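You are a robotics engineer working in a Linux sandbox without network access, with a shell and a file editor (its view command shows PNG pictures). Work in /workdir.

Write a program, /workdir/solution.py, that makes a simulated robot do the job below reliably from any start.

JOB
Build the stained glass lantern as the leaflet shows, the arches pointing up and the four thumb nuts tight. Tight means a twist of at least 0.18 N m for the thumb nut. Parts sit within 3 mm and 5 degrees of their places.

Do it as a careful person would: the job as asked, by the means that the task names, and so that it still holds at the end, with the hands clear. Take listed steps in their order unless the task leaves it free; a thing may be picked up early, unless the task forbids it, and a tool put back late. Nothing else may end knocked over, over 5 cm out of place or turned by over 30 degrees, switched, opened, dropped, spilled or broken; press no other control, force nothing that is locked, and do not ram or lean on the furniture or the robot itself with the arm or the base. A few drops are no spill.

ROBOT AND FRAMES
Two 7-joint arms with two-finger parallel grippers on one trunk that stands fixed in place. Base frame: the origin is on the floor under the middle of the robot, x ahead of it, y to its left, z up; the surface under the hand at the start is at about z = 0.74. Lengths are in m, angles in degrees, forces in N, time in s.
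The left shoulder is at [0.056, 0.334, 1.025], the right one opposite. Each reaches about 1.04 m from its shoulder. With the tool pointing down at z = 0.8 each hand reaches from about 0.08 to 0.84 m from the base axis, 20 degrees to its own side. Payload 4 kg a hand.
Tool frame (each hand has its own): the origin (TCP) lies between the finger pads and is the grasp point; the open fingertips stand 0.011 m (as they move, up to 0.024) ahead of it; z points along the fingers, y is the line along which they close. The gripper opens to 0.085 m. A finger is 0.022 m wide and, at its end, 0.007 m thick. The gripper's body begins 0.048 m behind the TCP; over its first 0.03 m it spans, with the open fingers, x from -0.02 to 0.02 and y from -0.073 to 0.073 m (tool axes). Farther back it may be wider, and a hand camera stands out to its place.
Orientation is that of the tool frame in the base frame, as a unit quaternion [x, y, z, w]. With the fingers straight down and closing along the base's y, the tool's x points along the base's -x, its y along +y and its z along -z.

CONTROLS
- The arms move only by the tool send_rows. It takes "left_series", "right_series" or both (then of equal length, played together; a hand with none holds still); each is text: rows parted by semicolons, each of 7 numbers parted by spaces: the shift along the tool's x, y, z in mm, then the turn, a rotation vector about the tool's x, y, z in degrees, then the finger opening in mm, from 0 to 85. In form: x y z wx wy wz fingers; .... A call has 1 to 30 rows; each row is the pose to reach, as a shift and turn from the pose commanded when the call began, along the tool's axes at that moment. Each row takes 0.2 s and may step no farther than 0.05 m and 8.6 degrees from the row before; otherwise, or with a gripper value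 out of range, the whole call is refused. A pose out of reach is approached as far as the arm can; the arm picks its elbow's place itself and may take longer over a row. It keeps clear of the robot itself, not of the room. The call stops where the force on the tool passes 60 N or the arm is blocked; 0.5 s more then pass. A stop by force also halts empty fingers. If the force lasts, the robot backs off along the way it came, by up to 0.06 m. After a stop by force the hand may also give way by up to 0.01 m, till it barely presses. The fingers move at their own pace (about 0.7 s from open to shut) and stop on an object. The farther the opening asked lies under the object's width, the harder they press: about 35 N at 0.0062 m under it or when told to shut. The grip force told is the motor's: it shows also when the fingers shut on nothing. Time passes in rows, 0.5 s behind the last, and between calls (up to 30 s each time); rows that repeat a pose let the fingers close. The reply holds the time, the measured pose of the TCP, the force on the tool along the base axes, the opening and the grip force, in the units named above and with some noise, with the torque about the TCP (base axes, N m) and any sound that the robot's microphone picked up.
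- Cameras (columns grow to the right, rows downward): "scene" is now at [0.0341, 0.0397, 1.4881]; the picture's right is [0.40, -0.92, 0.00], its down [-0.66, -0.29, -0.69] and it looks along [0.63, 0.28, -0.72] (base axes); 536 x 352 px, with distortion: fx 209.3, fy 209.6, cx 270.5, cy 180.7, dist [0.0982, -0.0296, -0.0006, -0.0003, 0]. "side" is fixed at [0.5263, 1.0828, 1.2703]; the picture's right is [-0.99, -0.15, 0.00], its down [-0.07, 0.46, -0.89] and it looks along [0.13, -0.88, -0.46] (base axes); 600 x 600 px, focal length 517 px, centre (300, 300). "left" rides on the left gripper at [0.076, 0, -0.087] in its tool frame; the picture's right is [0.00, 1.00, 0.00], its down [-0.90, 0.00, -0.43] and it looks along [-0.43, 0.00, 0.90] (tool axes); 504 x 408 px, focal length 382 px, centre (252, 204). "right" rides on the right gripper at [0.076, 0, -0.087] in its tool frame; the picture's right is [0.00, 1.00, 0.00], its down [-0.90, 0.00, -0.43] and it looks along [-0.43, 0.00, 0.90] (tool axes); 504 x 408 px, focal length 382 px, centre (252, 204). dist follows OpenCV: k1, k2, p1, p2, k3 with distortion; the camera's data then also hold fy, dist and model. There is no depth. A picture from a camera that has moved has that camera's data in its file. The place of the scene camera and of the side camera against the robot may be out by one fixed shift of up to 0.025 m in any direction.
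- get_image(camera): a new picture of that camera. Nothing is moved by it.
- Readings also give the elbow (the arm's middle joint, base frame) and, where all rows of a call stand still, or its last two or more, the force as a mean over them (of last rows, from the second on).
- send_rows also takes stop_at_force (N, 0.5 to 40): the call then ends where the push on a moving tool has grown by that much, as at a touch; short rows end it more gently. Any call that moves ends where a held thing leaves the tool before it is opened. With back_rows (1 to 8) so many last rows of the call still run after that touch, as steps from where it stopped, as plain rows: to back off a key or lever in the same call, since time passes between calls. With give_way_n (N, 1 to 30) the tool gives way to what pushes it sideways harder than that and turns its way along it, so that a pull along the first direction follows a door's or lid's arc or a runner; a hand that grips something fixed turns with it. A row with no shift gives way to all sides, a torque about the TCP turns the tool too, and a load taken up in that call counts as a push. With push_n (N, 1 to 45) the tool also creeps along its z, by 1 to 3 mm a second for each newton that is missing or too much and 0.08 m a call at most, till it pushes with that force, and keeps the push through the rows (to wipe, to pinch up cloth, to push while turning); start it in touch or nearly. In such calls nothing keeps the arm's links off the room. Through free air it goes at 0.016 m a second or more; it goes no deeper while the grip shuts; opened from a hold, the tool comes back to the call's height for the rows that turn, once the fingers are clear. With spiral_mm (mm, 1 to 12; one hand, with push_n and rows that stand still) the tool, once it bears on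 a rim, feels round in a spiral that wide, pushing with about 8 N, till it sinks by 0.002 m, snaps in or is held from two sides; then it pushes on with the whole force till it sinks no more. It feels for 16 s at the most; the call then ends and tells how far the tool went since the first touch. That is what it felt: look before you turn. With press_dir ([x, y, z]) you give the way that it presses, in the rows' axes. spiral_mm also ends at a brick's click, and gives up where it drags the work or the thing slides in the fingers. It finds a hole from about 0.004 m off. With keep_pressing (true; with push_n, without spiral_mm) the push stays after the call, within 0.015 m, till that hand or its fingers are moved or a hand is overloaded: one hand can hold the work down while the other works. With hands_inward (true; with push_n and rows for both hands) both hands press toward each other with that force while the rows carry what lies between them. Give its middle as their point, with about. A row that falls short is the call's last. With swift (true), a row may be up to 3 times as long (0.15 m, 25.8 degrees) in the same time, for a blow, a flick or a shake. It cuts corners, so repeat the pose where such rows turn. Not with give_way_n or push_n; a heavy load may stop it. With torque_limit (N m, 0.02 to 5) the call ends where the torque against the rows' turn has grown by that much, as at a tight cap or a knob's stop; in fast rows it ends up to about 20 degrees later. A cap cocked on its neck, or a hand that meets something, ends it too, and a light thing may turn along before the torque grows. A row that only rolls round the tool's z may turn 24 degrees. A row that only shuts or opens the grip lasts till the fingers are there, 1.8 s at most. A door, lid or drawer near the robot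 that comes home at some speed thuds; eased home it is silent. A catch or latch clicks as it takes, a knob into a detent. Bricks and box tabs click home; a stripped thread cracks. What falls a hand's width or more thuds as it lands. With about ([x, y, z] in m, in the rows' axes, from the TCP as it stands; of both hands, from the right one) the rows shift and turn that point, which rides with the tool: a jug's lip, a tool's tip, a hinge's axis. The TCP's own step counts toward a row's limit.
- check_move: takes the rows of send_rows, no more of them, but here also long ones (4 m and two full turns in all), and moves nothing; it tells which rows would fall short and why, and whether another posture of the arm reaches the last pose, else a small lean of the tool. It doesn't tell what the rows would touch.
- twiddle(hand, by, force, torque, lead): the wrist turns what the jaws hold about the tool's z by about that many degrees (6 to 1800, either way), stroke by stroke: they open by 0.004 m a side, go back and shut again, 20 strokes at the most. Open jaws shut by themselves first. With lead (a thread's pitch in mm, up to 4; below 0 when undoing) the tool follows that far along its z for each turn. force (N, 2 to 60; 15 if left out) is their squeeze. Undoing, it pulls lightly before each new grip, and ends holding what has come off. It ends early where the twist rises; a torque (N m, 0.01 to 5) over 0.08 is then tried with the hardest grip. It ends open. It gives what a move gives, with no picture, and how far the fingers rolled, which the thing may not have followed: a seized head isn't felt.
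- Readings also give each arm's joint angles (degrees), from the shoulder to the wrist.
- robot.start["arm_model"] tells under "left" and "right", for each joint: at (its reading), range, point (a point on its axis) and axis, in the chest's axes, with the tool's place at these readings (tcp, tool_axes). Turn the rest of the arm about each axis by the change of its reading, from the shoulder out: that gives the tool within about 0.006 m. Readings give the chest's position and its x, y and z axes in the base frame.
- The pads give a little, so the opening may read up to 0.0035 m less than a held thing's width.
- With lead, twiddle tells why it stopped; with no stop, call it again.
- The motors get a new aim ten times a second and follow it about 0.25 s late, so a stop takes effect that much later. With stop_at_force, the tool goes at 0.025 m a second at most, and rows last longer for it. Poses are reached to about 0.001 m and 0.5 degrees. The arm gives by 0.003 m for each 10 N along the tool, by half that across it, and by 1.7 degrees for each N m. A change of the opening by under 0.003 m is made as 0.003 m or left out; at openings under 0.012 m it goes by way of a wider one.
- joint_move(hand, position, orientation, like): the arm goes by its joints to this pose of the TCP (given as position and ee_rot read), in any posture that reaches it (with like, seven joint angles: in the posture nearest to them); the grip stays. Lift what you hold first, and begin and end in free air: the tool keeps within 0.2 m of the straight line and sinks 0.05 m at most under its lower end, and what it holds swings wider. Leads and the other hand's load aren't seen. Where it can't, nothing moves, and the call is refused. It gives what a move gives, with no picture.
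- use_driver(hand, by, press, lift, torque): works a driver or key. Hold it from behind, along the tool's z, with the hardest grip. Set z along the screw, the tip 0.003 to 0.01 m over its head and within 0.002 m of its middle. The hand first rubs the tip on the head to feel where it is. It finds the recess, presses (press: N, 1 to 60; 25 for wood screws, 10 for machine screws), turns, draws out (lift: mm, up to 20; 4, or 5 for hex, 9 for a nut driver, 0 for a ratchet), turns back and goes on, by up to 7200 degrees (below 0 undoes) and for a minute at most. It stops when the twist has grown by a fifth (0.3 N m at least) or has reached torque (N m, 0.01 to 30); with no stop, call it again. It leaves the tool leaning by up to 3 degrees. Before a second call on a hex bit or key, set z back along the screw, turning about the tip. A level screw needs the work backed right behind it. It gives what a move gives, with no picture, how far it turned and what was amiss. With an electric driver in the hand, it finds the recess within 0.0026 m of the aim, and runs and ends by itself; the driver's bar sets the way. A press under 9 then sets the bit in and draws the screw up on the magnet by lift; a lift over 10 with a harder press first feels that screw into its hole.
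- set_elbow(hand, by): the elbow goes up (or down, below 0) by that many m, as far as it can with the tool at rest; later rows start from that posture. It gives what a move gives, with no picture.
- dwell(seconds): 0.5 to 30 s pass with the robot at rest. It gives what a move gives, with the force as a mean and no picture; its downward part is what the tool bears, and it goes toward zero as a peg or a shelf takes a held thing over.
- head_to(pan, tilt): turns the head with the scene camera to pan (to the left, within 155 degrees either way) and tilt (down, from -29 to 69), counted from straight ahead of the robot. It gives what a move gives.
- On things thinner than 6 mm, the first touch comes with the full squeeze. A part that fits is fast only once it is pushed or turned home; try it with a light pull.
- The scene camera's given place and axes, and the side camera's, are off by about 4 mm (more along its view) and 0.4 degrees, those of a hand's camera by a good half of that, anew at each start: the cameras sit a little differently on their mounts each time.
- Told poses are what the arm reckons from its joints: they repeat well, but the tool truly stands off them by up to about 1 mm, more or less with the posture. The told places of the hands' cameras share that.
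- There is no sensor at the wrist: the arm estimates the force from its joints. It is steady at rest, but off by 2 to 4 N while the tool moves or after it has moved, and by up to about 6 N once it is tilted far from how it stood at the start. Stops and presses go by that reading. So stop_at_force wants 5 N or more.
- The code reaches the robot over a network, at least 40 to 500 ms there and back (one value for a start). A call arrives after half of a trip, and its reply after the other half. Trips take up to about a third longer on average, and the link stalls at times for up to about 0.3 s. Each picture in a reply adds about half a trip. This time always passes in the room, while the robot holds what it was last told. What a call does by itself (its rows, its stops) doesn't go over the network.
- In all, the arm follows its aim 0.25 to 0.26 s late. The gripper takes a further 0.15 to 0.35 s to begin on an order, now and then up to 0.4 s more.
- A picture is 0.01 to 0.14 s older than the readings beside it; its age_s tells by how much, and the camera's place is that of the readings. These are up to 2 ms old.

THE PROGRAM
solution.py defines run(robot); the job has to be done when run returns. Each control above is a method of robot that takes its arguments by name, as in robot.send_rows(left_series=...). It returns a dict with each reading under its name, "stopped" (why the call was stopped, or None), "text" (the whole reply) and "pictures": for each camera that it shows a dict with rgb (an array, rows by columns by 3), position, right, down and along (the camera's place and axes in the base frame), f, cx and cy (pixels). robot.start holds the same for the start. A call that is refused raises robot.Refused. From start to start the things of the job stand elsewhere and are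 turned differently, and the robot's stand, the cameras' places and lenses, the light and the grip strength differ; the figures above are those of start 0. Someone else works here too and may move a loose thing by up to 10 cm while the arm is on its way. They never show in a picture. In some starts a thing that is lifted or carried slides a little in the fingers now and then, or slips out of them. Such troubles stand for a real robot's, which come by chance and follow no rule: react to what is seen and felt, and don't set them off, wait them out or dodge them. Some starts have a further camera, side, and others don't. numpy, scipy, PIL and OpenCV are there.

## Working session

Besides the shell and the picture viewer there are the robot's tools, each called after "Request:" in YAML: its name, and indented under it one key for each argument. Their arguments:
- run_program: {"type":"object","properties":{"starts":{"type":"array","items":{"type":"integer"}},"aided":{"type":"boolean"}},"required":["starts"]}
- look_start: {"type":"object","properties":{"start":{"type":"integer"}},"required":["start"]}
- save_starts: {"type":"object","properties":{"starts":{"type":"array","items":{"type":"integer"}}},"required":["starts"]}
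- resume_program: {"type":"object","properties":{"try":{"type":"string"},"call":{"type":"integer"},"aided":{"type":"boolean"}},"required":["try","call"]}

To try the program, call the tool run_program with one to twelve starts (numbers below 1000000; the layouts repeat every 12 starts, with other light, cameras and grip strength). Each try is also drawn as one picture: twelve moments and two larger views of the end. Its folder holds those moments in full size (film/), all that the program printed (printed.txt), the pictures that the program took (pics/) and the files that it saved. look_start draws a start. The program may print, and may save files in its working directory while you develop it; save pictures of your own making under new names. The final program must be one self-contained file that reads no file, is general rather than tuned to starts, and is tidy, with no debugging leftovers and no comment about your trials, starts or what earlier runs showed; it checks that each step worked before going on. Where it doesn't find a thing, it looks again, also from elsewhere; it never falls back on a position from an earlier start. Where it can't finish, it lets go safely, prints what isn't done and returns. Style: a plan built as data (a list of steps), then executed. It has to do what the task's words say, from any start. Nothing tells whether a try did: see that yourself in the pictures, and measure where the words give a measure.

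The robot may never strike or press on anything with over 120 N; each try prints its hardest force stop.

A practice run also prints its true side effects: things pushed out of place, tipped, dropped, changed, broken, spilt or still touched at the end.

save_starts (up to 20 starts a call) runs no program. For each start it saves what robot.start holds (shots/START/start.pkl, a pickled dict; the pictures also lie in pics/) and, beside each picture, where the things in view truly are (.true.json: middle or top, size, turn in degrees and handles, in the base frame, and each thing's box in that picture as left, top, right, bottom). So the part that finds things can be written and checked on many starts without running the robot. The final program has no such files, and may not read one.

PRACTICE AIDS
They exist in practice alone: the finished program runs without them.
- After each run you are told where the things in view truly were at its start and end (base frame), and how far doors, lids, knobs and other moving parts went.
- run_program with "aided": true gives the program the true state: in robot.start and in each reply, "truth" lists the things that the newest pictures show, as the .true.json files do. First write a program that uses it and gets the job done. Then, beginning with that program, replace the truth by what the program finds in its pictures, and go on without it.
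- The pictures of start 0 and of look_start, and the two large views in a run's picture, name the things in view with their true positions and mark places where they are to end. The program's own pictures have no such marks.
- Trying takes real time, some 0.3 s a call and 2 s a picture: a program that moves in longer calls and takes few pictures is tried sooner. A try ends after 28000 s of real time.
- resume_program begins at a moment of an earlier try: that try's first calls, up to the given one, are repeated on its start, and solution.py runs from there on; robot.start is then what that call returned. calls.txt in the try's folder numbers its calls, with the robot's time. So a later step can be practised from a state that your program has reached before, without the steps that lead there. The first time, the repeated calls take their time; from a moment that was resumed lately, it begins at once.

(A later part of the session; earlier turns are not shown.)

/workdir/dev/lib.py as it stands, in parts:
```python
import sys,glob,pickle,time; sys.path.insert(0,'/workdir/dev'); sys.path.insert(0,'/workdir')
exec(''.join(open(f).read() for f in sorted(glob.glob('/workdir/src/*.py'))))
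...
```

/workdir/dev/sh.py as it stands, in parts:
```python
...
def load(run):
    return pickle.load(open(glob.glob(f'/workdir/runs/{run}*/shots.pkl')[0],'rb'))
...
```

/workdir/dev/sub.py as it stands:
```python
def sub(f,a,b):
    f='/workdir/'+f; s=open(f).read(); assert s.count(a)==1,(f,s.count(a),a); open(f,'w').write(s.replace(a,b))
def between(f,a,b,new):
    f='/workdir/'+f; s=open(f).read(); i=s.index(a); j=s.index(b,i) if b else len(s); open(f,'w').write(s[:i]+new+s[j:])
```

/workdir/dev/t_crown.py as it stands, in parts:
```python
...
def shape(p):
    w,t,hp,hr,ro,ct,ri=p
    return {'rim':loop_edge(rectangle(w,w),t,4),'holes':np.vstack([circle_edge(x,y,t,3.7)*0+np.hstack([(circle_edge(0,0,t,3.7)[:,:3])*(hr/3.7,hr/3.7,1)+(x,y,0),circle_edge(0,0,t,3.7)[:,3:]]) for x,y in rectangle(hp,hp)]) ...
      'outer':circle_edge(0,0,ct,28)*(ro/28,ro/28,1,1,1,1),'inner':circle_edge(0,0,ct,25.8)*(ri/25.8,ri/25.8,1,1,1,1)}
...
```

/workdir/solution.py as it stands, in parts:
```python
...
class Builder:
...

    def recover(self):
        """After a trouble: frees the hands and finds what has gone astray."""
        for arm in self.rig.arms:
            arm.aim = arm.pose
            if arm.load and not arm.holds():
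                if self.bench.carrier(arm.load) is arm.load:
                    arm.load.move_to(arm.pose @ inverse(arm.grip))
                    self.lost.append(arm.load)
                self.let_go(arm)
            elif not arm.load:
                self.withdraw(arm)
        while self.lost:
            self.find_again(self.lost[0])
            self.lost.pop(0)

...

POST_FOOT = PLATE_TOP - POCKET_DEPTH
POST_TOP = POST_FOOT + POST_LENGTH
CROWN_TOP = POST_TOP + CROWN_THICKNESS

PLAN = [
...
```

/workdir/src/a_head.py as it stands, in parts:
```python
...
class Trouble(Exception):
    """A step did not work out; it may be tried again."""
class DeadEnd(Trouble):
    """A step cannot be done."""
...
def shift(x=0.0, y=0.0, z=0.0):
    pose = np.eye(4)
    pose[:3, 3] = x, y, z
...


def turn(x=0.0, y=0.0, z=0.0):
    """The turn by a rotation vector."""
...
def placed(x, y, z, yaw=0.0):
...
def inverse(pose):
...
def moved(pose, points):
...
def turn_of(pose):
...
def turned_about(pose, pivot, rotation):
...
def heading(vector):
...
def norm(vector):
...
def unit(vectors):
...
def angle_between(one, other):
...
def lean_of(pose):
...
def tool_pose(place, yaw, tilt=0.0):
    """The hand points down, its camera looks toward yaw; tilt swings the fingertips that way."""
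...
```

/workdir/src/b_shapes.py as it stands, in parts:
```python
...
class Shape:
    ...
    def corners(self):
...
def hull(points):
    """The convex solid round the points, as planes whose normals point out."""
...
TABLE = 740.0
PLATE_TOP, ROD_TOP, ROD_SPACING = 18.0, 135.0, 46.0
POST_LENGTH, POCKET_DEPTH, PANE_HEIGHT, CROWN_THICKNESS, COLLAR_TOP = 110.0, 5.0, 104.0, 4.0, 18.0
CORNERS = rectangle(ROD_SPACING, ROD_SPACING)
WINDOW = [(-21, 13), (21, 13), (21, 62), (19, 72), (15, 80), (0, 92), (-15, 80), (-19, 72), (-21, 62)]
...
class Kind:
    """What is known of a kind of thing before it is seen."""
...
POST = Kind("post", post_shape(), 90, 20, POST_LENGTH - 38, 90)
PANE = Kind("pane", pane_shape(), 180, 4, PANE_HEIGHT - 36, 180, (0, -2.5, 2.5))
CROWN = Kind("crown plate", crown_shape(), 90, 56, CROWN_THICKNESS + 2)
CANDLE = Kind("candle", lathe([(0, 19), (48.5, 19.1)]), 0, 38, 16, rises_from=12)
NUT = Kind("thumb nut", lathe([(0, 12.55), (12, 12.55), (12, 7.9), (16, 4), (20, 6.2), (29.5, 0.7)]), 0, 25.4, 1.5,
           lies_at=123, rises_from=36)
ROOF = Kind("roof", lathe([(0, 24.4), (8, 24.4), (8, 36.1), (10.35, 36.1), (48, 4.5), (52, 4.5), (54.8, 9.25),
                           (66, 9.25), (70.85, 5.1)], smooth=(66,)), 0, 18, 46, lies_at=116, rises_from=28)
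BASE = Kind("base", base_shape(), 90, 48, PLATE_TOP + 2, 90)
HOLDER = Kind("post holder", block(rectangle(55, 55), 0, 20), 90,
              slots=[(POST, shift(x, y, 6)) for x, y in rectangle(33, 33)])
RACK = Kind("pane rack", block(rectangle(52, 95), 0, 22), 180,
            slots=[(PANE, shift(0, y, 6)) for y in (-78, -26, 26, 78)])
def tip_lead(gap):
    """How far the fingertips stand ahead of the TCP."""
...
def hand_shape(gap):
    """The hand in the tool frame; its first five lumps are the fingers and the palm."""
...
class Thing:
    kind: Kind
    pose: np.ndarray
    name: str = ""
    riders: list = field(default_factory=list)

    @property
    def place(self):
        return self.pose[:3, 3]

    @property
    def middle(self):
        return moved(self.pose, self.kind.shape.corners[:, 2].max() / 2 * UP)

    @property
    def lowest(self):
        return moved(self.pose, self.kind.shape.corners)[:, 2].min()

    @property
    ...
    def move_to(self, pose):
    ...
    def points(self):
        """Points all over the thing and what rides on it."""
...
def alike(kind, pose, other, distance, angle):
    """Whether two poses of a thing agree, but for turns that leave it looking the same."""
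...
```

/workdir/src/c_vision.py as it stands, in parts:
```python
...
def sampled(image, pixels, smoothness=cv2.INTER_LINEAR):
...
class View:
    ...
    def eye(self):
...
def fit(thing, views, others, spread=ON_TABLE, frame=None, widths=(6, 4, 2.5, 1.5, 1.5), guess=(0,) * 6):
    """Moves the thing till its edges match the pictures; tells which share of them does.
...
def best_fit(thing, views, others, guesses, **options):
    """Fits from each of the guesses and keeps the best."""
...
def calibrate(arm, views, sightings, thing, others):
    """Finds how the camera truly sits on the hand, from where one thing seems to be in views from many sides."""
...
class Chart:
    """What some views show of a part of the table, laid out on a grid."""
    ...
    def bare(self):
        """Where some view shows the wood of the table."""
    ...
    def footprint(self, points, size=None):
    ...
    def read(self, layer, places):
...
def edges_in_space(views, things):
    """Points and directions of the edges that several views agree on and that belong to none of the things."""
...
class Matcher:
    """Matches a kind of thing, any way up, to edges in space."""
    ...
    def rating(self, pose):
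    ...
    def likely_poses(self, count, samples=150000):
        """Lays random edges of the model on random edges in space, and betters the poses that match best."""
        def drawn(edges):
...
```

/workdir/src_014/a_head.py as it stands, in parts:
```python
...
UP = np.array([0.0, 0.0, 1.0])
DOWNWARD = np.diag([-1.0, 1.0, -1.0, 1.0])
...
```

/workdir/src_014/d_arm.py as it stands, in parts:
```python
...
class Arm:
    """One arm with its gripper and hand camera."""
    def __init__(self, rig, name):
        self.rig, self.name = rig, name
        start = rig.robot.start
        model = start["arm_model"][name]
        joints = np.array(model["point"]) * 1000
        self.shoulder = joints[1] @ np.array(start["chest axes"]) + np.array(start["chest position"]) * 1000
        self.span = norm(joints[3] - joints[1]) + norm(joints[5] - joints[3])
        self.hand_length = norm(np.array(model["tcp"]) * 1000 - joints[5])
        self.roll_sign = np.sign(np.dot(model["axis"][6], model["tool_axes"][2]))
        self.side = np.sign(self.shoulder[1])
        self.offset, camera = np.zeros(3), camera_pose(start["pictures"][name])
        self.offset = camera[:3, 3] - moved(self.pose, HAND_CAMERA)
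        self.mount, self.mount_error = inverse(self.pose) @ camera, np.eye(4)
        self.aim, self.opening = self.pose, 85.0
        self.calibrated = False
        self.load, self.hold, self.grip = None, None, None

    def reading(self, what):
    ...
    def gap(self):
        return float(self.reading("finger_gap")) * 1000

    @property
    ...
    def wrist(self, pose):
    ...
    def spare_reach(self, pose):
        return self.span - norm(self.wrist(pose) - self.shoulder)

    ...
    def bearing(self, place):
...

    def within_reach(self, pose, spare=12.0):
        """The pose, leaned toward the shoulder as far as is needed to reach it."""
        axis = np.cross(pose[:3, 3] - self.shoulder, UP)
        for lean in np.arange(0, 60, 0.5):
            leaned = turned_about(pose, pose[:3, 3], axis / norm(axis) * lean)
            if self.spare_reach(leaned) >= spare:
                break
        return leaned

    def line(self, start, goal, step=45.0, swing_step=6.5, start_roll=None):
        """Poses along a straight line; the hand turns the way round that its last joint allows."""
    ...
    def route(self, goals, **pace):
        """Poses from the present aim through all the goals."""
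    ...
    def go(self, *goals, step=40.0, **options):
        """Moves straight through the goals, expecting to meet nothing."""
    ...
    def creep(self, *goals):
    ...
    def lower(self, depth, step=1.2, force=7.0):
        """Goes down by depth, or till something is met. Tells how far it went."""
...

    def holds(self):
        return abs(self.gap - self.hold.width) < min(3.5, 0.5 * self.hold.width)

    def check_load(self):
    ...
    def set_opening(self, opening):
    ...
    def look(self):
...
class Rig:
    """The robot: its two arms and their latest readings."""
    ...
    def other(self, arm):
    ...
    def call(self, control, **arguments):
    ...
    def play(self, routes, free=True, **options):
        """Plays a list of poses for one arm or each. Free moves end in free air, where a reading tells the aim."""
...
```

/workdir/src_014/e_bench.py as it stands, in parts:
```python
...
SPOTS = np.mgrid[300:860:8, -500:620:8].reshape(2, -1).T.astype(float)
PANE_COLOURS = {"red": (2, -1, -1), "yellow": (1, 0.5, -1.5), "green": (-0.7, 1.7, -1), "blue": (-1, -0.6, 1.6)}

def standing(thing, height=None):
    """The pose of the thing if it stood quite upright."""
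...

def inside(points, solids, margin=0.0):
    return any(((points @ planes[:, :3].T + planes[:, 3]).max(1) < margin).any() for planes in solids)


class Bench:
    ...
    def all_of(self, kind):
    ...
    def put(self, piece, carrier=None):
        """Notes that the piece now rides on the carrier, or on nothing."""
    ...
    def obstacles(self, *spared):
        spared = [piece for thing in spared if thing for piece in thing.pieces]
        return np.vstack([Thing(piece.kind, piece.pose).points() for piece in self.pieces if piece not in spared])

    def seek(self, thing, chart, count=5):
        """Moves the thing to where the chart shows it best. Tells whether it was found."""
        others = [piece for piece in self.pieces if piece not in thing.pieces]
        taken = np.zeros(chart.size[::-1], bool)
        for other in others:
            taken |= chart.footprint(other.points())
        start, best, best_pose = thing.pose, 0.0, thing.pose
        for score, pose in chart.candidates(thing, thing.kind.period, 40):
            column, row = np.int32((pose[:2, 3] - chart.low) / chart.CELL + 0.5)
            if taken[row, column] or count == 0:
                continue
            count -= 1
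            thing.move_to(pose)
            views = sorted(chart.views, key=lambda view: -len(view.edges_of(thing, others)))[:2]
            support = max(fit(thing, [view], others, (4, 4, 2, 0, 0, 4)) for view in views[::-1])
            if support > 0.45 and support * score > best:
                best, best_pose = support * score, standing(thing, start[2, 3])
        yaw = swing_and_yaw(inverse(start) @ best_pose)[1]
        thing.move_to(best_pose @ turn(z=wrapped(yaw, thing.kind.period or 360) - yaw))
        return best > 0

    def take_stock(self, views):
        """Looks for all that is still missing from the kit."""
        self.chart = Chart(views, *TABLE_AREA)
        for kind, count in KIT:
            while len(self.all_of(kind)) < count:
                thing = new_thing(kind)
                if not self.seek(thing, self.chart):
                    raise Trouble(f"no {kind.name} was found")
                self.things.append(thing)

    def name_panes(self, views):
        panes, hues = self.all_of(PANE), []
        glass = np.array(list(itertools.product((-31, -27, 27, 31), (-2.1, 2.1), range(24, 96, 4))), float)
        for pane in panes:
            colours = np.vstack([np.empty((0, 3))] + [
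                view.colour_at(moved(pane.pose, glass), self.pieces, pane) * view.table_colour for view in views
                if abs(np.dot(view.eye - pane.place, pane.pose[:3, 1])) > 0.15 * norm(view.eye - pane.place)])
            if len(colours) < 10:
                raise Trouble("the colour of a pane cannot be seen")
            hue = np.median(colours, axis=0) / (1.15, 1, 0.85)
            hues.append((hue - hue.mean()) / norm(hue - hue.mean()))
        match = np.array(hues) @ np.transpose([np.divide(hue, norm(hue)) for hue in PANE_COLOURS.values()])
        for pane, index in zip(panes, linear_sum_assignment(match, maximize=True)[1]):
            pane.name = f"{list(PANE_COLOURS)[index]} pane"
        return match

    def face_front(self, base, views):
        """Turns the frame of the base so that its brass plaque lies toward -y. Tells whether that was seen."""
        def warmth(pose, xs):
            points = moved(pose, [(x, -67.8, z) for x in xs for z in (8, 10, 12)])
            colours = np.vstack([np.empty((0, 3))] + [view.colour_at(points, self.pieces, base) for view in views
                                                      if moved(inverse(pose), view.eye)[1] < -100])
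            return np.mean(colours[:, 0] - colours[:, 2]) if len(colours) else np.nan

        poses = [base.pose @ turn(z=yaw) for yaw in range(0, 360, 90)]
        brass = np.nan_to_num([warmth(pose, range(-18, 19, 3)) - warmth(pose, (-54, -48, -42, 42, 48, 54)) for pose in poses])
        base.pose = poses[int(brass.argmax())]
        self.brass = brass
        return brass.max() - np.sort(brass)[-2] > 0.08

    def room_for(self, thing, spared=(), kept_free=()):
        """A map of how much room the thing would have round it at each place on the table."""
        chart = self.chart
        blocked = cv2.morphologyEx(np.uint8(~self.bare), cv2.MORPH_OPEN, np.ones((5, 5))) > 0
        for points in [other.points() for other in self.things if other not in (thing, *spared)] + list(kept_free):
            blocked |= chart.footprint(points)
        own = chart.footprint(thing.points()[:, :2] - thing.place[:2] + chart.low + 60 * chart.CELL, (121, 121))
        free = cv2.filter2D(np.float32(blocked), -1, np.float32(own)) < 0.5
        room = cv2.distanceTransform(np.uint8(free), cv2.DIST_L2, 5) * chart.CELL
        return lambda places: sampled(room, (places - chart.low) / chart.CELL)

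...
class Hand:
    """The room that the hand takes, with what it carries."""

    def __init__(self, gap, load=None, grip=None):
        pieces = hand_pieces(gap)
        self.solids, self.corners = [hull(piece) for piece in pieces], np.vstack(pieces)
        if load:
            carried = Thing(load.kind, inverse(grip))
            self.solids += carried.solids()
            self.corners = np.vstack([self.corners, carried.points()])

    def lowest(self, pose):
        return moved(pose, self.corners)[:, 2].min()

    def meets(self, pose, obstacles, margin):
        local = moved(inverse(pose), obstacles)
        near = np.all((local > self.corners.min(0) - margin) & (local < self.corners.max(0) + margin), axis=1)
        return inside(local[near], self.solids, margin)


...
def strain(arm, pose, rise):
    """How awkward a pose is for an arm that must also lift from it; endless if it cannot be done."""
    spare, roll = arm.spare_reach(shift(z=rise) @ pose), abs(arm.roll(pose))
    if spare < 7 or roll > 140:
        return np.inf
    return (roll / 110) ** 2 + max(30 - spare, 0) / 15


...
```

```bash
cd /workdir && cat > /tmp/e4.py <<'EOF'
import sys; sys.path.insert(0,'/workdir/dev')
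from sub import *
sub('src/b_shapes.py','0, 25.4, 1.5,\n','0, 25.4, 2.5,\n')
D='src/d_arm.py'
sub(D,'''        self.span = norm(joints[3] - joints[1]) + norm(joints[5] - joints[3])
''','''        self.upper_arm, self.forearm = norm(joints[3] - joints[1]), norm(joints[5] - joints[3])
''')
sub(D,'return self.span - norm(','return self.upper_arm + self.forearm - norm(')
sub(D,'''    def within_reach(''','''    def bend(self, pose):
        """About how far the wrist is bent in this pose, with the elbow up."""
        way = self.wrist(pose) - self.shoulder
        cosine = np.clip((norm(way) ** 2 + self.forearm ** 2 - self.upper_arm ** 2) / (2 * norm(way) * self.forearm), -1, 1)
        below = unit(np.cross(way, np.cross(way, UP)))
        return angle_between(cosine * unit(way) + np.sqrt(1 - cosine ** 2) * below, pose[:3, 2])

    def within_reach(''')
sub(D,'''    def holds(self):''','''    def feel_for_hole(self):
        """Presses the load down lightly and moves it round in a spiral till it sinks. Tells how far it sank."""
        start = self.pose[2, 3]
        self.rig.play({self: [self.aim] * 3}, free=False, push_n=9, spiral_mm=3, press_dir=list(-self.aim[2, :3]))
        self.aim = self.pose
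        self.check_load()
        return start - self.pose[2, 3]

    def holds(self):''')
sub(D,'''        return float(self.reading("finger_gap")) * 1000
''','''        return round(float(self.reading("finger_gap")) * 1000, 1)
''')
sub(D,'''    @property
    def force(self):
        return self.reading("force")

''','')
E='src/e_bench.py'
between(E,'def inside(points','    @property\n    def pieces','''def settle(thing):
    """Takes the small errors out of the pose of a thing that rests on something."""
    if not thing.kind.period:
        thing.pose = placed(*thing.place, heading(thing.pose[:3, 2])) @ turn(y=lean_of(thing.pose))
    for axis in np.vstack([thing.pose[:3, :3].T, -thing.pose[:3, :3].T]):
        if angle_between(axis, UP) < 3:
            thing.pose = turned_about(thing.pose, thing.middle, np.degrees(np.cross(axis, UP)))
    if thing.lowest < TABLE + 3:
        thing.pose = shift(z=TABLE - thing.lowest) @ thing.pose


def upside_down(thing):
    return Thing(thing.kind, turned_about(thing.pose, thing.middle, 180 * thing.pose[:3, 0]))


class Bench:
    """The things on the table as they were last seen."""

    def __init__(self, seats):
        self.seats = seats
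        self.things, self.failed_grasps = [], []
        self.chart, self.bare = None, None

    @property
    def base(self):
        return self.all_of(BASE)[0]

''')
sub(E,'''        return np.vstack([Thing(piece.kind, piece.pose).points() for piece in self.pieces if piece not in spared])
''','''        return np.vstack([moved(piece.pose, piece.kind.shape.skin) for piece in self.pieces if piece not in spared])

    def homes(self, thing):
        """The free slots and seats that the thing fits, each with its carrier."""
        homes = [(carrier.pose @ slot, carrier) for carrier in self.things for kind, slot in carrier.kind.slots
                 if kind is thing.kind]
        homes += [(self.base.pose @ seat.pose, self.base) for seat in self.seats if seat.part == thing.name]
        return [(pose, carrier) for pose, carrier in homes
                if not any(rider is not thing and norm(rider.middle - Thing(thing.kind, pose).middle) < 12
                           for rider in carrier.riders)]

    def is_home(self, thing, pose, carrier):
        if carrier is not self.base:
            return alike(thing.kind, thing.pose, pose, 6, 8)
        return any(alike(thing.kind, thing.pose, shift(z=height) @ pose, 2.5, 3)
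                   for height in ((0, 2, 4, 6) if thing.kind is NUT else (0,)))
''')
sub(E,'''        """Moves the thing to where the chart shows it best. Tells whether it was found."""''','''        """Moves an upright thing to where the chart shows it best. Tells whether it was found."""''')
sub(E,'''                self.things.append(thing)

''','''                self.things.append(thing)
        self.bare = self.chart.bare()
        for thing in self.things:
            self.bare |= cv2.dilate(np.uint8(self.chart.footprint(thing.points())), np.ones((25, 25))) > 0

    def refresh(self, views, others):
        """Betters the places of those of the other things that the views show well."""
        for thing in self.things:
            start = thing.pose
            if thing in others and lean_of(start) < 1 and fit(thing, views, others, (2, 2, 0, 0, 0, 2)) < 0.6:
                thing.move_to(start)

    def search(self, thing, views):
        """Moves a part to the pose, any way up, that best explains what no other thing does. Tells if it was found."""
        others = [piece for piece in self.pieces if piece is not thing]
        self.refresh(views, others)
        edges = edges_in_space(views, others)
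        edges = edges[self.chart.read(self.bare, edges) > 0.5]
        if len(edges) < 20:
            return False
        matcher, homes = Matcher(thing.kind, edges), self.homes(thing)
        solids, found = [planes for other in others for planes in other.solids()], []
        for pose in [pose for pose, _ in homes] + [thing.pose] + matcher.likely_poses(12):
            trial = Thing(thing.kind, pose)
            support = fit(trial, views, others, (4, 4, 4, 8, 8, 8), shift(*trial.middle), (4, 2.5, 1.5, 1.5))
            home = next((carrier for pose, carrier in homes if self.is_home(trial, pose, carrier)), None)
            bonus = 0.15 if home else -3 * inside(trial.points(), solids, -4).mean() - (trial.lowest < TABLE - 4)
            found.append((support + matcher.rating(trial.pose) + bonus, trial.pose, home))
        merit, pose, home = max(found, key=lambda item: item[0])
        if merit < LEAST_MERIT:
            return False
        thing.pose = pose
        self.put(thing, home)
        if not home:
            self.tell_top_from_bottom(thing, views)
            settle(thing)
        return True

    def tell_top_from_bottom(self, thing, views):
        """Some parts have the same outline either way up; unless their marks say otherwise, they stand upright."""
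        if thing.kind in (PANE, CANDLE, POST):
            others = [piece for piece in self.pieces if piece is not thing]
            score = {PANE: arch_score, CANDLE: wick_score}.get(thing.kind, lambda *_: 0)
            thing.pose = max(thing, upside_down(thing),
                             key=lambda way: score(way, views, [way, *others]) + 0.01 * way.pose[2, 2]).pose

''')
sub(E,'''        return match
''','')
sub(E,'''        self.brass = brass
''','')
sub(E,'''    def face_front(self, base, views):
        """Turns the frame of the base so that its brass plaque lies toward -y. Tells whether that was seen."""
''','''    def face_front(self, views):
        """Turns the frame of the base so that its brass plaque lies toward -y. Tells whether that was seen."""
        base = self.base

''')
sub(E,'''PANE_COLOURS = ''','''LEAST_MERIT = 0.72
PANE_COLOURS = ''')
between(E,'        return lambda places: sampled(room',None,'''        return lambda places: chart.read(room, places)
''')
EOF
python3 /tmp/e4.py
cat > src/e_holds.py <<'EOF'


# ---------------------------------------------------------------- choosing a hold

TILTS = (0, 10, 20, 30, 40, 50)
ROUND = (0, 20, 160, 180, 200, 340)
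ALONG_PANE = [(0, z) for z in range(14, 91, 19)]
ROUND_PANE = [(x, z) for x in (-25, 0, 25) for z in (14, 52, 90) if x or z != 52]

# Grips for parts that have fallen over: the width, the turns about the part's axis, the spots (x, z) to aim at,
# the angles from its top, and how far the fingertips pass the spot.
SIDE_GRIPS = {
    POST: [(20, (0, 90, 180, 270), [(0, z) for z in range(15, 96, 16)], range(45, 136, 15), (8, 2))],
    CANDLE: [(38, ROUND, [(0, 24), (0, 34)], range(45, 181, 15), (14, 8))],
    NUT: [(25.4, ROUND, [(0, 6)], range(60, 181, 8), (9, 6, 4))],
    ROOF: [(18, ROUND, [(0, 61)], range(60, 141, 8), (8, 5, 2))],
    PANE: [(4, (0, 180), ROUND_PANE, range(0, 181, 15), (10,)),
           (78.5, (90, 270), ALONG_PANE, range(50, 131, 20), (8,)),
           (78.5, (90, 270), ALONG_PANE, (90,), (1.7,)),
           (78.5, (90, 270), ALONG_PANE, (80, 100), (-0.25,)),
           (78.5, (90, 270), ALONG_PANE, (70, 110), (-2.2,))],
}
MEETING_PLACE = (520, 0, 990)


class Hand:
    """The room that the hand takes, with what it carries."""

    def __init__(self, gap, load=None, grip=None):
        self.solids, self.corners = hand_shape(gap).solids, hand_shape(gap).corners
        if load:
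            self.solids = self.solids + Thing(load.kind, inverse(grip)).solids()
            self.corners = np.vstack([self.corners, moved(inverse(grip), load.kind.shape.corners)])

    def lowest(self, pose):
        return moved(pose, self.corners)[:, 2].min()

    def meets(self, pose, obstacles, margin):
        local = moved(inverse(pose), obstacles)
        near = np.all((local > self.corners.min(0) - margin) & (local < self.corners.max(0) + margin), axis=1)
        return inside(local[near], self.solids, margin).any()


@dataclass(eq=False)
class Hold:
    arm: Arm
    width: float
    grip: np.ndarray            # the tool in the frame of the thing
    effort: float = 0.0
    lean: float = None          # of an upright thing, once the fingers have straightened it
    spin: np.ndarray = None     # how the thing is turned in its seat; None if it cannot be mounted in this hold

    def grasp(self, thing):
        if self.lean is None:
            return thing.pose @ self.grip
        return standing(thing) @ turned_about(self.grip, 8 * UP, (self.lean, 0, 0))


def open_width(width):
    return min(width + 18, 85)


def backed(pose, distance):
    return pose @ shift(z=-distance)


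def top_grip(kind, yaw, tilt):
    """The pose of the tool in the frame of a thing that it holds from above, with the hand tilted toward yaw."""
    corner_drop = 11 * np.sin(np.radians(tilt))
    tips = turn(z=yaw) @ shift(-(12 - corner_drop) * np.tan(np.radians(tilt)), 0, kind.tip_height + corner_drop)
    return tips @ tool_pose((0, 0, 0), 0, -tilt) @ shift(z=-tip_lead(kind.width))


@lru_cache(maxsize=None)
def side_grips(kind):
    """The width, pose and effort of each grip for a part that has fallen over."""
    grips = []
    for width, *choices in SIDE_GRIPS.get(kind, ()):
        for yaw, (x, z), angle, depth, camera_side in itertools.product(*choices, (1, -1)):
            grip = (turn(z=yaw) @ shift(x, 0, z) @ turn(y=camera_side * angle) @ DOWNWARD
                    @ shift(z=depth - tip_lead(width)))
            if not Hand(width + 4).meets(grip, kind.shape.skin, 0.5):
                grips.append((width, grip, 2 + max(8 - depth, 0) / 4 + (z / 60 if kind is PANE else 0)))
    return grips


def cheapest(options, *costs):
    """The least sum of the costs and the option that has it. A cost is only worked out while its option can win."""
    heap = [(0.0, 0, i, option) for i, option in enumerate(options)]
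    while heap:
        total, stage, i, option = heapq.heappop(heap)
        if stage == len(costs):
            return total, option
        total += costs[stage](option)
        if total < np.inf:
            heapq.heappush(heap, (total, stage + 1, i, option))
    return np.inf, None


def strain(arm, pose, rise):
    """How awkward a pose is for an arm that must also lift from it; endless if it cannot be done."""
    if pose[2, 2] > -np.cos(np.radians(68)) or arm.spare_reach(shift(z=rise) @ pose) < 7:
        return np.inf
    spare, roll, bend = arm.spare_reach(shift(z=rise) @ pose), abs(arm.roll(pose)), arm.bend(pose)
    if roll > 140 or bend > 110:
        return np.inf
    return (roll / 110) ** 2 + max(30 - spare, 0) / 15 + max(bend - 100, 0) / 10


def stance(thing, width, grip):
    """The cost and pose of the best way to set a thing on the table from a grip: upright, or else lying."""
    kind = thing.kind
    square = turn(z=90 - heading(grip[:3, 1]))
    leans = [(lean / 20, lean) for lean in np.arange(0, kind.rises_from + 1, 4)]
    leans += [(6 + abs(extra) / 6, kind.lies_at + extra) for extra in (-24, -12, 0, 12, 24)]
    options = []
    for (cost, lean), side in itertools.product(leans, (1, -1)):
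        pose = turn(y=side * lean) @ square
        pose = shift(z=TABLE - Thing(kind, pose).lowest) @ pose
        tilt = lean_of(pose @ grip @ DOWNWARD)
        if tilt < 55 and Hand(width).lowest(pose @ grip) > TABLE:
            options.append((cost + tilt / 40, pose))
    return min(options, key=lambda option: option[0], default=(np.inf, None))


class Planner:
    """Chooses how the hands take one thing and where they bring it."""

    def __init__(self, bench, thing):
        self.bench, self.thing, self.obstacles = bench, thing, bench.obstacles(thing)

    def top_holds(self, arms, tilts=TILTS, in_the_air=False):
        kind = self.thing.kind
        leans = (None,) if in_the_air or lean_of(self.thing.pose) > 7 else kind.leans
        return [Hold(arm, kind.width, top_grip(kind, yaw, tilt), tilt / 15 + abs(lean or 0) / 4, lean)
                for arm, yaw, tilt, lean in itertools.product(arms, np.arange(0, 360, kind.grip_period), tilts, leans)]

    def side_holds(self, arms):
        return [Hold(arm, *grip) for arm in arms for grip in side_grips(self.thing.kind)]

    def crowding(self, width, pose, obstacles=None, margins=(1, 4, 8)):
        """How near the open hand comes to the obstacles on its way to a pose; endless if it meets one."""
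        hand, obstacles = Hand(open_width(width)), self.obstacles if obstacles is None else obstacles
        if any(hand.meets(backed(pose, margins[0] + back), obstacles, margins[0]) for back in (0, 30, 70, 120)):
            return np.inf
        return sum(0.7 * hand.meets(backed(pose, margin), obstacles, margin) for margin in margins[1:])

    def best_hold(self, holds, *further_costs):
        """The hold that is easiest to take, all costs counted, or None."""
        def reach(hold):
            grasp = hold.grasp(self.thing)
            if Hand(hold.width).lowest(grasp) < TABLE:
                return np.inf
            failures = sum(alike(BASE, grasp, failed, 60, 25) and grasp[:3, 0] @ failed[:3, 0] > 0.9
                           for failed in self.bench.failed_grasps)
            return (hold.effort + strain(hold.arm, grasp, 20) + (not hold.arm.calibrated) + 3 * failures
                    + max(lean_of(grasp @ DOWNWARD) - 45, 0) / 4)

        return cheapest(holds, reach, lambda hold: self.crowding(hold.width, hold.grasp(self.thing)), *further_costs)[1]

    def mounting(self, arm, grip, seat):
        """The cost of the easiest way to lower the thing into its seat in this grip, and its spin in the seat."""
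        kind, pose = self.thing.kind, self.bench.base.pose @ seat.pose
        return cheapest([turn(z=spin) for spin in range(0, 360, kind.period or 15)],
                        lambda spin: strain(arm, pose @ spin @ grip, seat.drop + 8),
                        lambda spin: self.crowding(kind.width, pose @ spin @ grip))

    def hold_to_mount(self, arms, seat):
        holds = self.top_holds(arms, (0,) if self.thing.kind is NUT else TILTS)
        hold = self.best_hold(holds, lambda hold: self.mounting(hold.arm, hold.grip, seat)[0])
        return hold and replace(hold, spin=self.mounting(hold.arm, hold.grip, seat)[1])

    def hold_to_draw(self, arms, way):
        """The fingers keep a thing best if they close along the way that it is drawn."""
        return self.best_hold(self.top_holds(arms),
                              lambda hold: strain(hold.arm, shift(*way) @ hold.grasp(self.thing), 0),
                              lambda hold: 6 * (1 - abs(hold.grasp(self.thing)[:3, 1] @ unit(way))))

    def hold_to_move(self, arms):
        """Any hold in which the thing can be lifted, to be set down better or handed over."""
        return self.best_hold(self.top_holds(arms) + self.side_holds(arms) * bool(lean_of(self.thing.pose) > 7),
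                              lambda hold: 0 if self.thing.kind is PANE else stance(self.thing, hold.width, hold.grip)[0])

    def resting_place(self, arm, builder, kept_free=()):
        """Where the arm sets down what it holds: in a roomy place within easy reach of the builder arm, or None."""
        thing, pose = self.thing, stance(self.thing, arm.hold.width, arm.grip)[1]
        if pose is None:
            return None
        room, distance = self.bench.room_for(thing, kept_free=kept_free)(SPOTS), builder.distance(SPOTS)
        costs = (np.linalg.norm(SPOTS - thing.place[:2], axis=1) / 150 + np.maximum(70 - room, 0) / 15
                 + np.maximum(np.abs(distance - 520) - 90, 0) / 15 + np.maximum(arm.distance(SPOTS) - 760, 0) / 15)
        options = [(costs[i], placed(*SPOTS[i], 0, yaw) @ pose) for i in np.argsort(costs + 1e3 * (room < 15))[:600:12]
                   for yaw in range(0, 360, 15) if room[i] >= 15]
        if thing.kind is PANE and lean_of(pose) < 45:
            options = [(0, slot @ turn(z=spin)) for slot, carrier in self.bench.homes(thing) if carrier.kind is RACK
                       for spin in (0, 180)]

        def awkwardness(rest):
            along_reach = abs(rest[:3, 2] @ turn(z=builder.bearing(rest[:3, 3]))[:3, 0])
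            return strain(arm, rest @ arm.grip, 30) + 4 * along_reach * (lean_of(rest) > 60)

        option = cheapest(options, lambda option: option[0], lambda option: awkwardness(option[1]),
                          lambda option: self.crowding(arm.hold.width, option[1] @ arm.grip, margins=(1, 10, 25)))[1]
        return option and option[1]

    def meeting(self, giver, taker):
        """The cost and the pose of the thing for passing it from one hold to another, the hands forming a V."""
        ways = giver.grip[:3, 2], taker.grip[:3, 2]
        if not 40 < angle_between(*ways) < 132:
            return np.inf, None
        down, across = unit(ways[0] + ways[1]), unit(ways[0] - ways[1]) * giver.arm.side
        upright = np.eye(4)
        upright[:3, :3] = np.cross(across, down), -across, -down
        upright = upright @ shift(*-Thing(self.thing.kind, np.eye(4)).middle)
        poses = [placed(*MEETING_PLACE, yaw) @ turn(x=roll) @ turn(y=-pitch) @ upright
                 for yaw, roll, pitch in itertools.product((0, -30, 30), (0, -15, 15), (0, 20))]
        cost, pose = cheapest(poses, *(lambda pose, hold=hold: strain(hold.arm, pose @ hold.grip, 0)
                                       + (lean_of(pose @ hold.grip @ DOWNWARD) / 60) ** 2 for hold in (giver, taker)))
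        for moving, still in ((taker, giver), (giver, taker)):
            if cost < np.inf:
                cost += self.crowding(moving.width, moving.grip, moved(still.grip, hand_shape(still.width).skin), (6, 14, 25))
        return cost, pose

    def hold_to_take_over(self, giver, taker, seat):
        """A hold for the taker in which it can mount the thing, or else from which the giver can take it back."""
        def finals(arm):
            holds = self.top_holds([arm], in_the_air=True)
            endings = [self.mounting(arm, hold.grip, seat) for hold in holds]
            return [replace(hold, effort=hold.effort + cost, spin=spin)
                    for hold, (cost, spin) in zip(holds, endings) if cost < np.inf]

        def best_after(hold, holds, *further_costs):
            return cheapest(holds, lambda other: other.effort, lambda other: self.meeting(hold, other)[0], *further_costs)

        present, returns = replace(giver.hold, grip=giver.grip), finals(giver)
        return (best_after(present, finals(taker))[1]
                or best_after(present, self.side_holds([taker]), lambda hold: min(best_after(hold, returns)[0], 20))[1])
EOF
cat > src/f_skills.py <<'EOF'


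# ---------------------------------------------------------------- the work

SURVEY = [(480, 25, 0), (600, 33, 0), (720, 42, 0), (720, 42, 260), (600, 33, 260), (480, 25, 260)]
ALL_ROUND = (-130, -65, 0, 65, 130)
SEARCH_PLACES = np.array(list(itertools.product((450, 640, 830), range(-380, 600, 190))), float)
BUILDING_REACH, PANE_REACH = 630.0, 705.0
NUT_TORQUE, THREAD_PITCH = 0.28, 1.0
SNUG, SLID = (0.8, 0.6, 2, 0.3, 2, 0.3), (1.0, 0.6, 10, 1, 6, 3)


class Builder:
    def __init__(self, robot, seats):
        self.rig, self.bench = Rig(robot), Bench(seats)
        self.lost, self.tightened = [], []
        self.front_known = False

    @property
    def base(self):
        return self.bench.base

    @property
    def loaded_arm(self):
        return next((arm for arm in self.rig.arms if arm.load), None)

    def nearest_arm(self, place):
        return min(self.rig.arms, key=lambda arm: arm.distance(place))

    # ------------------------------------------------------------ getting about

    def survey(self):
        """Pictures of the whole table, from both hands at once."""
        views = []
        for x, tilt, sideways in SURVEY:
            goals = {arm: tool_pose((x, 260 * arm.side - 40 + sideways, 1090), 180, -tilt) for arm in self.rig.arms}
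            if self.rig.play({arm: arm.route([goal, goal]) for arm, goal in goals.items()}):
                raise Trouble("an arm was stopped above the table")
            views += [arm.look() for arm in self.rig.arms]
        return views

    def park(self, arm):
        place = (400, 520 * arm.side, 1100)
        if norm(arm.aim[:3, 3] - place) > 20:
            self.arch(arm, tool_pose(place, 180))

    def travel(self, arm, goal):
        if not self.rig.other(arm).load:
            self.park(self.rig.other(arm))
        self.arch(arm, goal)

    def arch(self, arm, goal):
        """Goes up, across and down, high enough to clear everything."""
        hand, obstacles = Hand(max(arm.gap, arm.opening), arm.load, arm.grip), self.bench.obstacles(arm.load)
        for height in np.arange(TABLE + 128, TABLE + 300, 10):
            ends = [arm.within_reach(shift(z=max(height - hand.lowest(pose), 0)) @ pose, 6) for pose in (arm.aim, goal)]
            if not any(hand.meets(pose, obstacles, 10) for pose in ends[:1] + arm.line(*ends, step=20)):
                break
        arm.go(*ends, goal)
        arm.check_load()

    def view_of(self, arm, place, roll=0.0, height=220.0, slant=0.35):
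        """A slanting view of a place on the table; with no roll the camera looks back toward the robot."""
        yaw = arm.bearing(place) + 180 + roll
        self.travel(arm, arm.within_reach(tool_pose((*place[:2], TABLE + height), yaw) @ shift(x=slant * height - 20)))
        return arm.look()

    def look_round(self, place, height):
        arm = self.loaded_arm or min(self.rig.arms, key=lambda arm: arm.distance(place) - 400 * arm.calibrated)
        rolls = ALL_ROUND if arm.roll(arm.aim) < 0 else ALL_ROUND[::-1]
        return [self.view_of(arm, place, roll, height) for roll in rolls]

    # ------------------------------------------------------------ getting ready

    def take_stock(self):
        self.bench.take_stock(self.survey())

    def bring_base_within_reach(self):
        """Draws the base over the table, if it stands too far off for the hands to turn all its nuts."""
        base = self.base
        if self.nearest_arm(base.place).distance(base.place) < BUILDING_REACH:
            return
        paths = base.place[:2] + (SPOTS - base.place[:2])[:, None] * np.linspace(0.2, 1, 9)[:, None]
        loose = [thing for thing in self.bench.things if thing.kind in (NUT, CANDLE, ROOF, CROWN)]
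        room, room_if_cleared = (self.bench.room_for(base, spared)(paths).min(1) for spared in ([], loose))
        beyond = np.min([arm.distance(SPOTS) for arm in self.rig.arms], axis=0) - (BUILDING_REACH - 12)
        cost = (np.linalg.norm(SPOTS - base.place[:2], axis=1) + 20 * np.maximum(beyond, 0)
                + 5 * np.maximum(18 - room, 0) + 400 * (room < 7) + 1e6 * (room_if_cleared < 7))
        way = np.append(SPOTS[cost.argmin()] - base.place[:2], 0)
        swept = np.vstack([base.points(), base.points() + way])
        for thing in sorted(loose, key=lambda thing: not self.is_held(thing)):
            while self.is_held(thing) or inside(thing.points(), [hull(swept)], 5).any():
                self.set_down(self.loaded_arm or self.pick_up(thing), [swept])
        goal = base.place + way
        self.draw(base, way)
        if norm(base.place - goal) > 12:
            raise Trouble("the base did not follow the hand")

    def study_base(self, arm=None):
        """Looks at the base from all round, which shows the errors of the camera and where the plaque is."""
        arm = arm or self.nearest_arm(self.base.place)
        views, sightings = [], []
        for roll in ALL_ROUND:
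            views.append(self.view_of(arm, self.base.place, roll))
            self.relocate(self.base, views[-1])
            sightings.append(self.base.place)
        calibrate(arm, views, sightings, self.base, self.bench.pieces)
        self.front_known = self.front_known or self.bench.face_front(views)
        for roll in (-138, 138, -90, 90, 0):
            if not self.front_known:
                views.append(self.view_of(arm, self.base.place, roll, slant=1.0))
                self.front_known = self.bench.face_front(views)
        if not self.front_known:
            raise Trouble("the plaque on the base cannot be seen")

    def study_rack(self):
        rack = self.bench.all_of(RACK)[0]
        arm = self.nearest_arm(rack.place)
        views = [self.view_of(arm, rack.place)]
        self.relocate(rack, views[0])
        views += [self.view_of(arm, rack.place, roll) for roll in (-135, 135)]
        if fit(rack, views, self.bench.pieces) < 0.5:
            raise Trouble("the pane rack has moved")
        self.bench.name_panes(views)
        for pane in rack.riders:
            self.bench.tell_top_from_bottom(pane, views)

    # ------------------------------------------------------------ finding things again

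    def is_held(self, thing):
        return any(arm.load is thing for arm in self.rig.arms)

    def miss(self, thing, trouble):
        """Notes that a thing has to be sought before the step begins anew."""
        self.lost.append(thing)
        raise Trouble(trouble)

    def relocate(self, thing, view, least=0.5):
        """Finds a thing in a view, near where it was."""
        carrier, others = self.bench.carrier(thing), self.bench.pieces
        start, held = carrier.pose, self.is_held(thing)
        spread = (2, 2, 2, 1, 1, 1) if held else (5, 5, 1.5, 0, 0, 5)
        if fit(carrier, [view], others, spread, shift(*carrier.middle), (12, 8, 5, 3, 2, 1.5)) < least:
            carrier.move_to(start)
            if not held:
                self.miss(carrier, f"the {carrier.name} is not where it was")
        if not held:
            carrier.move_to(shift(z=start[2, 3] - carrier.place[2]) @ carrier.pose)
        if thing is not carrier and fit(thing, [view], others, (1, 1, 0.3, 1.5, 1.5, 2), widths=(5, 3, 2, 1.5)) < 0.3:
            self.miss(thing, f"the {thing.name} is not where it was")

    def find_again(self, thing):
        """Seeks a thing round the place where it was last known to be, and then all over the table."""
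        last = thing.middle[:2]
        for place in [last, *sorted(SEARCH_PLACES, key=lambda place: norm(place - last))]:
            views = self.look_round(place, 330)
            if thing.kind in (BASE, RACK, HOLDER):
                if self.bench.seek(thing, Chart(views, place - 240, place + 240)):
                    return
            elif self.bench.search(thing, views) and self.bench.search(thing, self.look_round(thing.middle, 225)):
                return
        raise DeadEnd(f"the {thing.name} was not found")

    def recover(self):
        """After a trouble: frees the hands and finds what has gone astray."""
        for arm in self.rig.arms:
            arm.aim = arm.pose
            if arm.load and not arm.holds():
                arm.load.move_to(arm.pose @ inverse(arm.grip))
                self.lost.append(arm.load)
                self.let_go(arm)
            elif not arm.load and Hand(arm.gap).lowest(arm.aim) < TABLE + 200:
                self.withdraw(arm)
        while self.lost:
            if not self.is_held(self.lost[0]):
                self.find_again(self.lost[0])
            self.lost = [thing for thing in self.lost if thing is not self.lost[0]]

    # ------------------------------------------------------------ taking and setting down

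    def take(self, thing, hold):
        arm = hold.arm
        arm.opening = 85.0
        for distance in (130, 45):
            (self.travel if distance == 130 else Arm.creep)(arm, arm.within_reach(backed(hold.grasp(thing), distance), 5))
            self.relocate(thing, arm.look())
        self.bench.failed_grasps.append(hold.grasp(thing))
        arm.set_opening(open_width(hold.width))
        arm.creep(backed(hold.grasp(thing), 42), hold.grasp(thing))
        arm.set_opening(0.0)
        x, _, z = moved(inverse(hold.grasp(thing)), arm.pose[:3, 3])
        arm.hold, arm.grip = hold, hold.grip @ shift(x, 0, z)
        if not arm.holds():
            arm.set_opening(open_width(hold.width))
            self.miss(thing, f"the fingers missed the {thing.name}")
        self.bench.failed_grasps.pop()
        arm.load = thing

    def lift(self, thing, hold):
        """Takes a thing and lifts it, along its axis if it may stand in a slot. Tells which arm has it."""
        self.take(thing, hold)
        self.bench.put(thing)
        arm = hold.arm
        pose = arm.aim @ inverse(arm.grip)
        arm.go(shift(*20 * (pose[:3, 2] if lean_of(pose) < 15 else UP)) @ arm.aim, step=8.0)
        arm.check_load()
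        return arm

    def pick_up(self, thing):
        """Lifts a thing in any hold, to be set down better or handed over."""
        hold = Planner(self.bench, thing).hold_to_move(self.rig.arms)
        if not hold:
            raise DeadEnd(f"no hand can get at the {thing.name}")
        for arm in self.rig.arms:
            if not arm.calibrated and (thing.kind is PANE or arm is hold.arm and hold.lean is None):
                self.study_base(arm)
        return self.lift(thing, hold)

    def see_load(self, arm, view):
        """Finds how the load sits in the fingers, where it may have slid down or swung."""
        thing, others = arm.load, self.bench.pieces
        frame = view.tool @ turn(y=np.degrees(np.arctan2(-view.tool[2, 0], -view.tool[2, 2])))
        start = thing.pose
        support = fit(thing, [view], others, SNUG, frame, (8, 5, 3, 2, 1.5, 1.5))
        if support < 0.85:
            snug, thing.pose = thing.pose if support > 0.35 else start, start
            guesses = [(0, 0, depth, 0, swing, 0) for depth in range(0, 31, 5) for swing in (0, -7, 7, -14, 14, -22, 22)]
            if best_fit(thing, [view], others, guesses, spread=SLID, frame=frame,
                        widths=(12, 8, 5, 3, 2, 1.5)) < max(support + 0.12, 0.5):
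                thing.pose = snug
        arm.grip = inverse(thing.pose) @ view.tool

    def let_go(self, arm):
        arm.set_opening(open_width(arm.hold.width - 6))
        arm.load = None
        self.withdraw(arm)

    def withdraw(self, arm):
        arm.go(arm.within_reach(backed(arm.aim, 45), 5), step=10.0)
        arm.opening = 85.0
        arm.go(arm.within_reach(backed(arm.aim, 57), 5))

    def set_down(self, arm, kept_free=()):
        """Sets the load down in a roomy place: upright if the hold allows it, or else lying handier."""
        thing = arm.load
        for _ in range(3):
            rest = Planner(self.bench, thing).resting_place(arm, self.nearest_arm(self.base.place), kept_free)
            if rest is None:
                raise DeadEnd(f"there is no way to set the {thing.name} down")
            self.travel(arm, shift(z=28) @ rest @ arm.grip)
            self.see_load(arm, arm.look())
            if alike(thing.kind, thing.pose, shift(z=28) @ rest, 6, 4):
                break
        arm.creep(shift(z=20) @ rest @ arm.grip)
        arm.lower(22, step=1.5)
        thing.move_to(rest)
        self.let_go(arm)
        if lean_of(rest) > 1:
            self.find_again(thing)

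    def hand_over(self, giver, seat):
        """The other hand takes the load over, in a better hold."""
        thing, planner = giver.load, Planner(self.bench, giver.load)
        hold = planner.hold_to_take_over(giver, self.rig.other(giver), seat)
        if not hold:
            raise DeadEnd(f"the other hand cannot take the {thing.name} over")
        self.travel(giver, planner.meeting(replace(giver.hold, grip=giver.grip), hold)[1] @ giver.grip)
        self.see_load(giver, giver.look())
        if planner.meeting(replace(giver.hold, grip=giver.grip), hold)[0] == np.inf:
            return
        self.bench.things.append(Thing(Kind("hand", hand_shape(giver.gap), 360), giver.pose))
        try:
            self.take(thing, hold)
        except Trouble:
            hold.arm.aim = hold.arm.pose
            self.withdraw(hold.arm)
            raise
        finally:
            self.bench.things.pop()
        self.let_go(giver)

    def draw(self, handle, way):
        """Grips the handle and draws it over the table, with whatever it stands in."""
        carrier = self.bench.carrier(handle)
        hold = Planner(self.bench, handle).hold_to_draw(self.rig.arms, way)
        if not hold:
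            raise DeadEnd(f"the {carrier.name} is out of reach")
        arm = hold.arm
        self.take(handle, hold)
        self.lost.append(carrier)
        try:
            arm.go(shift(*way) @ arm.aim, step=4.0, stop_at_force=35)
        finally:
            carrier.move_to(shift(*(arm.pose @ inverse(arm.grip))[:2, 3] - handle.place[:2]) @ carrier.pose)
            self.let_go(arm)
        self.recover()

    # ------------------------------------------------------------ mounting

    def pick_for(self, seat):
        """Lifts a part for the seat, if possible in a hold that will do for mounting it. A fallen part comes first."""
        spare = [piece for piece in self.bench.pieces if piece.name == seat.part and piece not in self.base.riders]
        arm = self.nearest_arm(self.base.place)
        spare.sort(key=lambda piece: (lean_of(piece.pose) < 7, arm.distance(piece.place)))
        for thing in spare:
            planner = Planner(self.bench, thing)
            hold = planner.hold_to_mount(self.rig.arms, seat)
            if hold:
                if not hold.arm.calibrated:
                    self.study_base(hold.arm)
                if thing.kind is CROWN:
                    self.sight_rods(hold.arm, shift(z=seat.drop + 22) @ seat.pose @ hold.spin @ hold.grip)
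                self.lift(thing, hold)
                return
            if lean_of(thing.pose) > 7 and planner.hold_to_move(self.rig.arms):
                self.pick_up(thing)
                return
        thing = spare[0]
        arm, rack = self.nearest_arm(thing.place), self.bench.carrier(thing)
        if rack.kind is RACK and arm.distance(thing.place) > PANE_REACH - 10:
            length = np.clip(arm.distance(thing.place) - PANE_REACH, 10, 45)
            self.draw(min(rack.riders, key=lambda pane: arm.distance(pane.place)),
                      turn(z=arm.bearing(thing.place))[:3, 0] * -length)
        else:
            self.pick_up(thing)

    def fetch(self, seat):
        """Gets a part for the seat into a hold that will do for mounting it. Tells which arm has it."""
        for _ in range(10):
            arm = self.loaded_arm
            if not arm:
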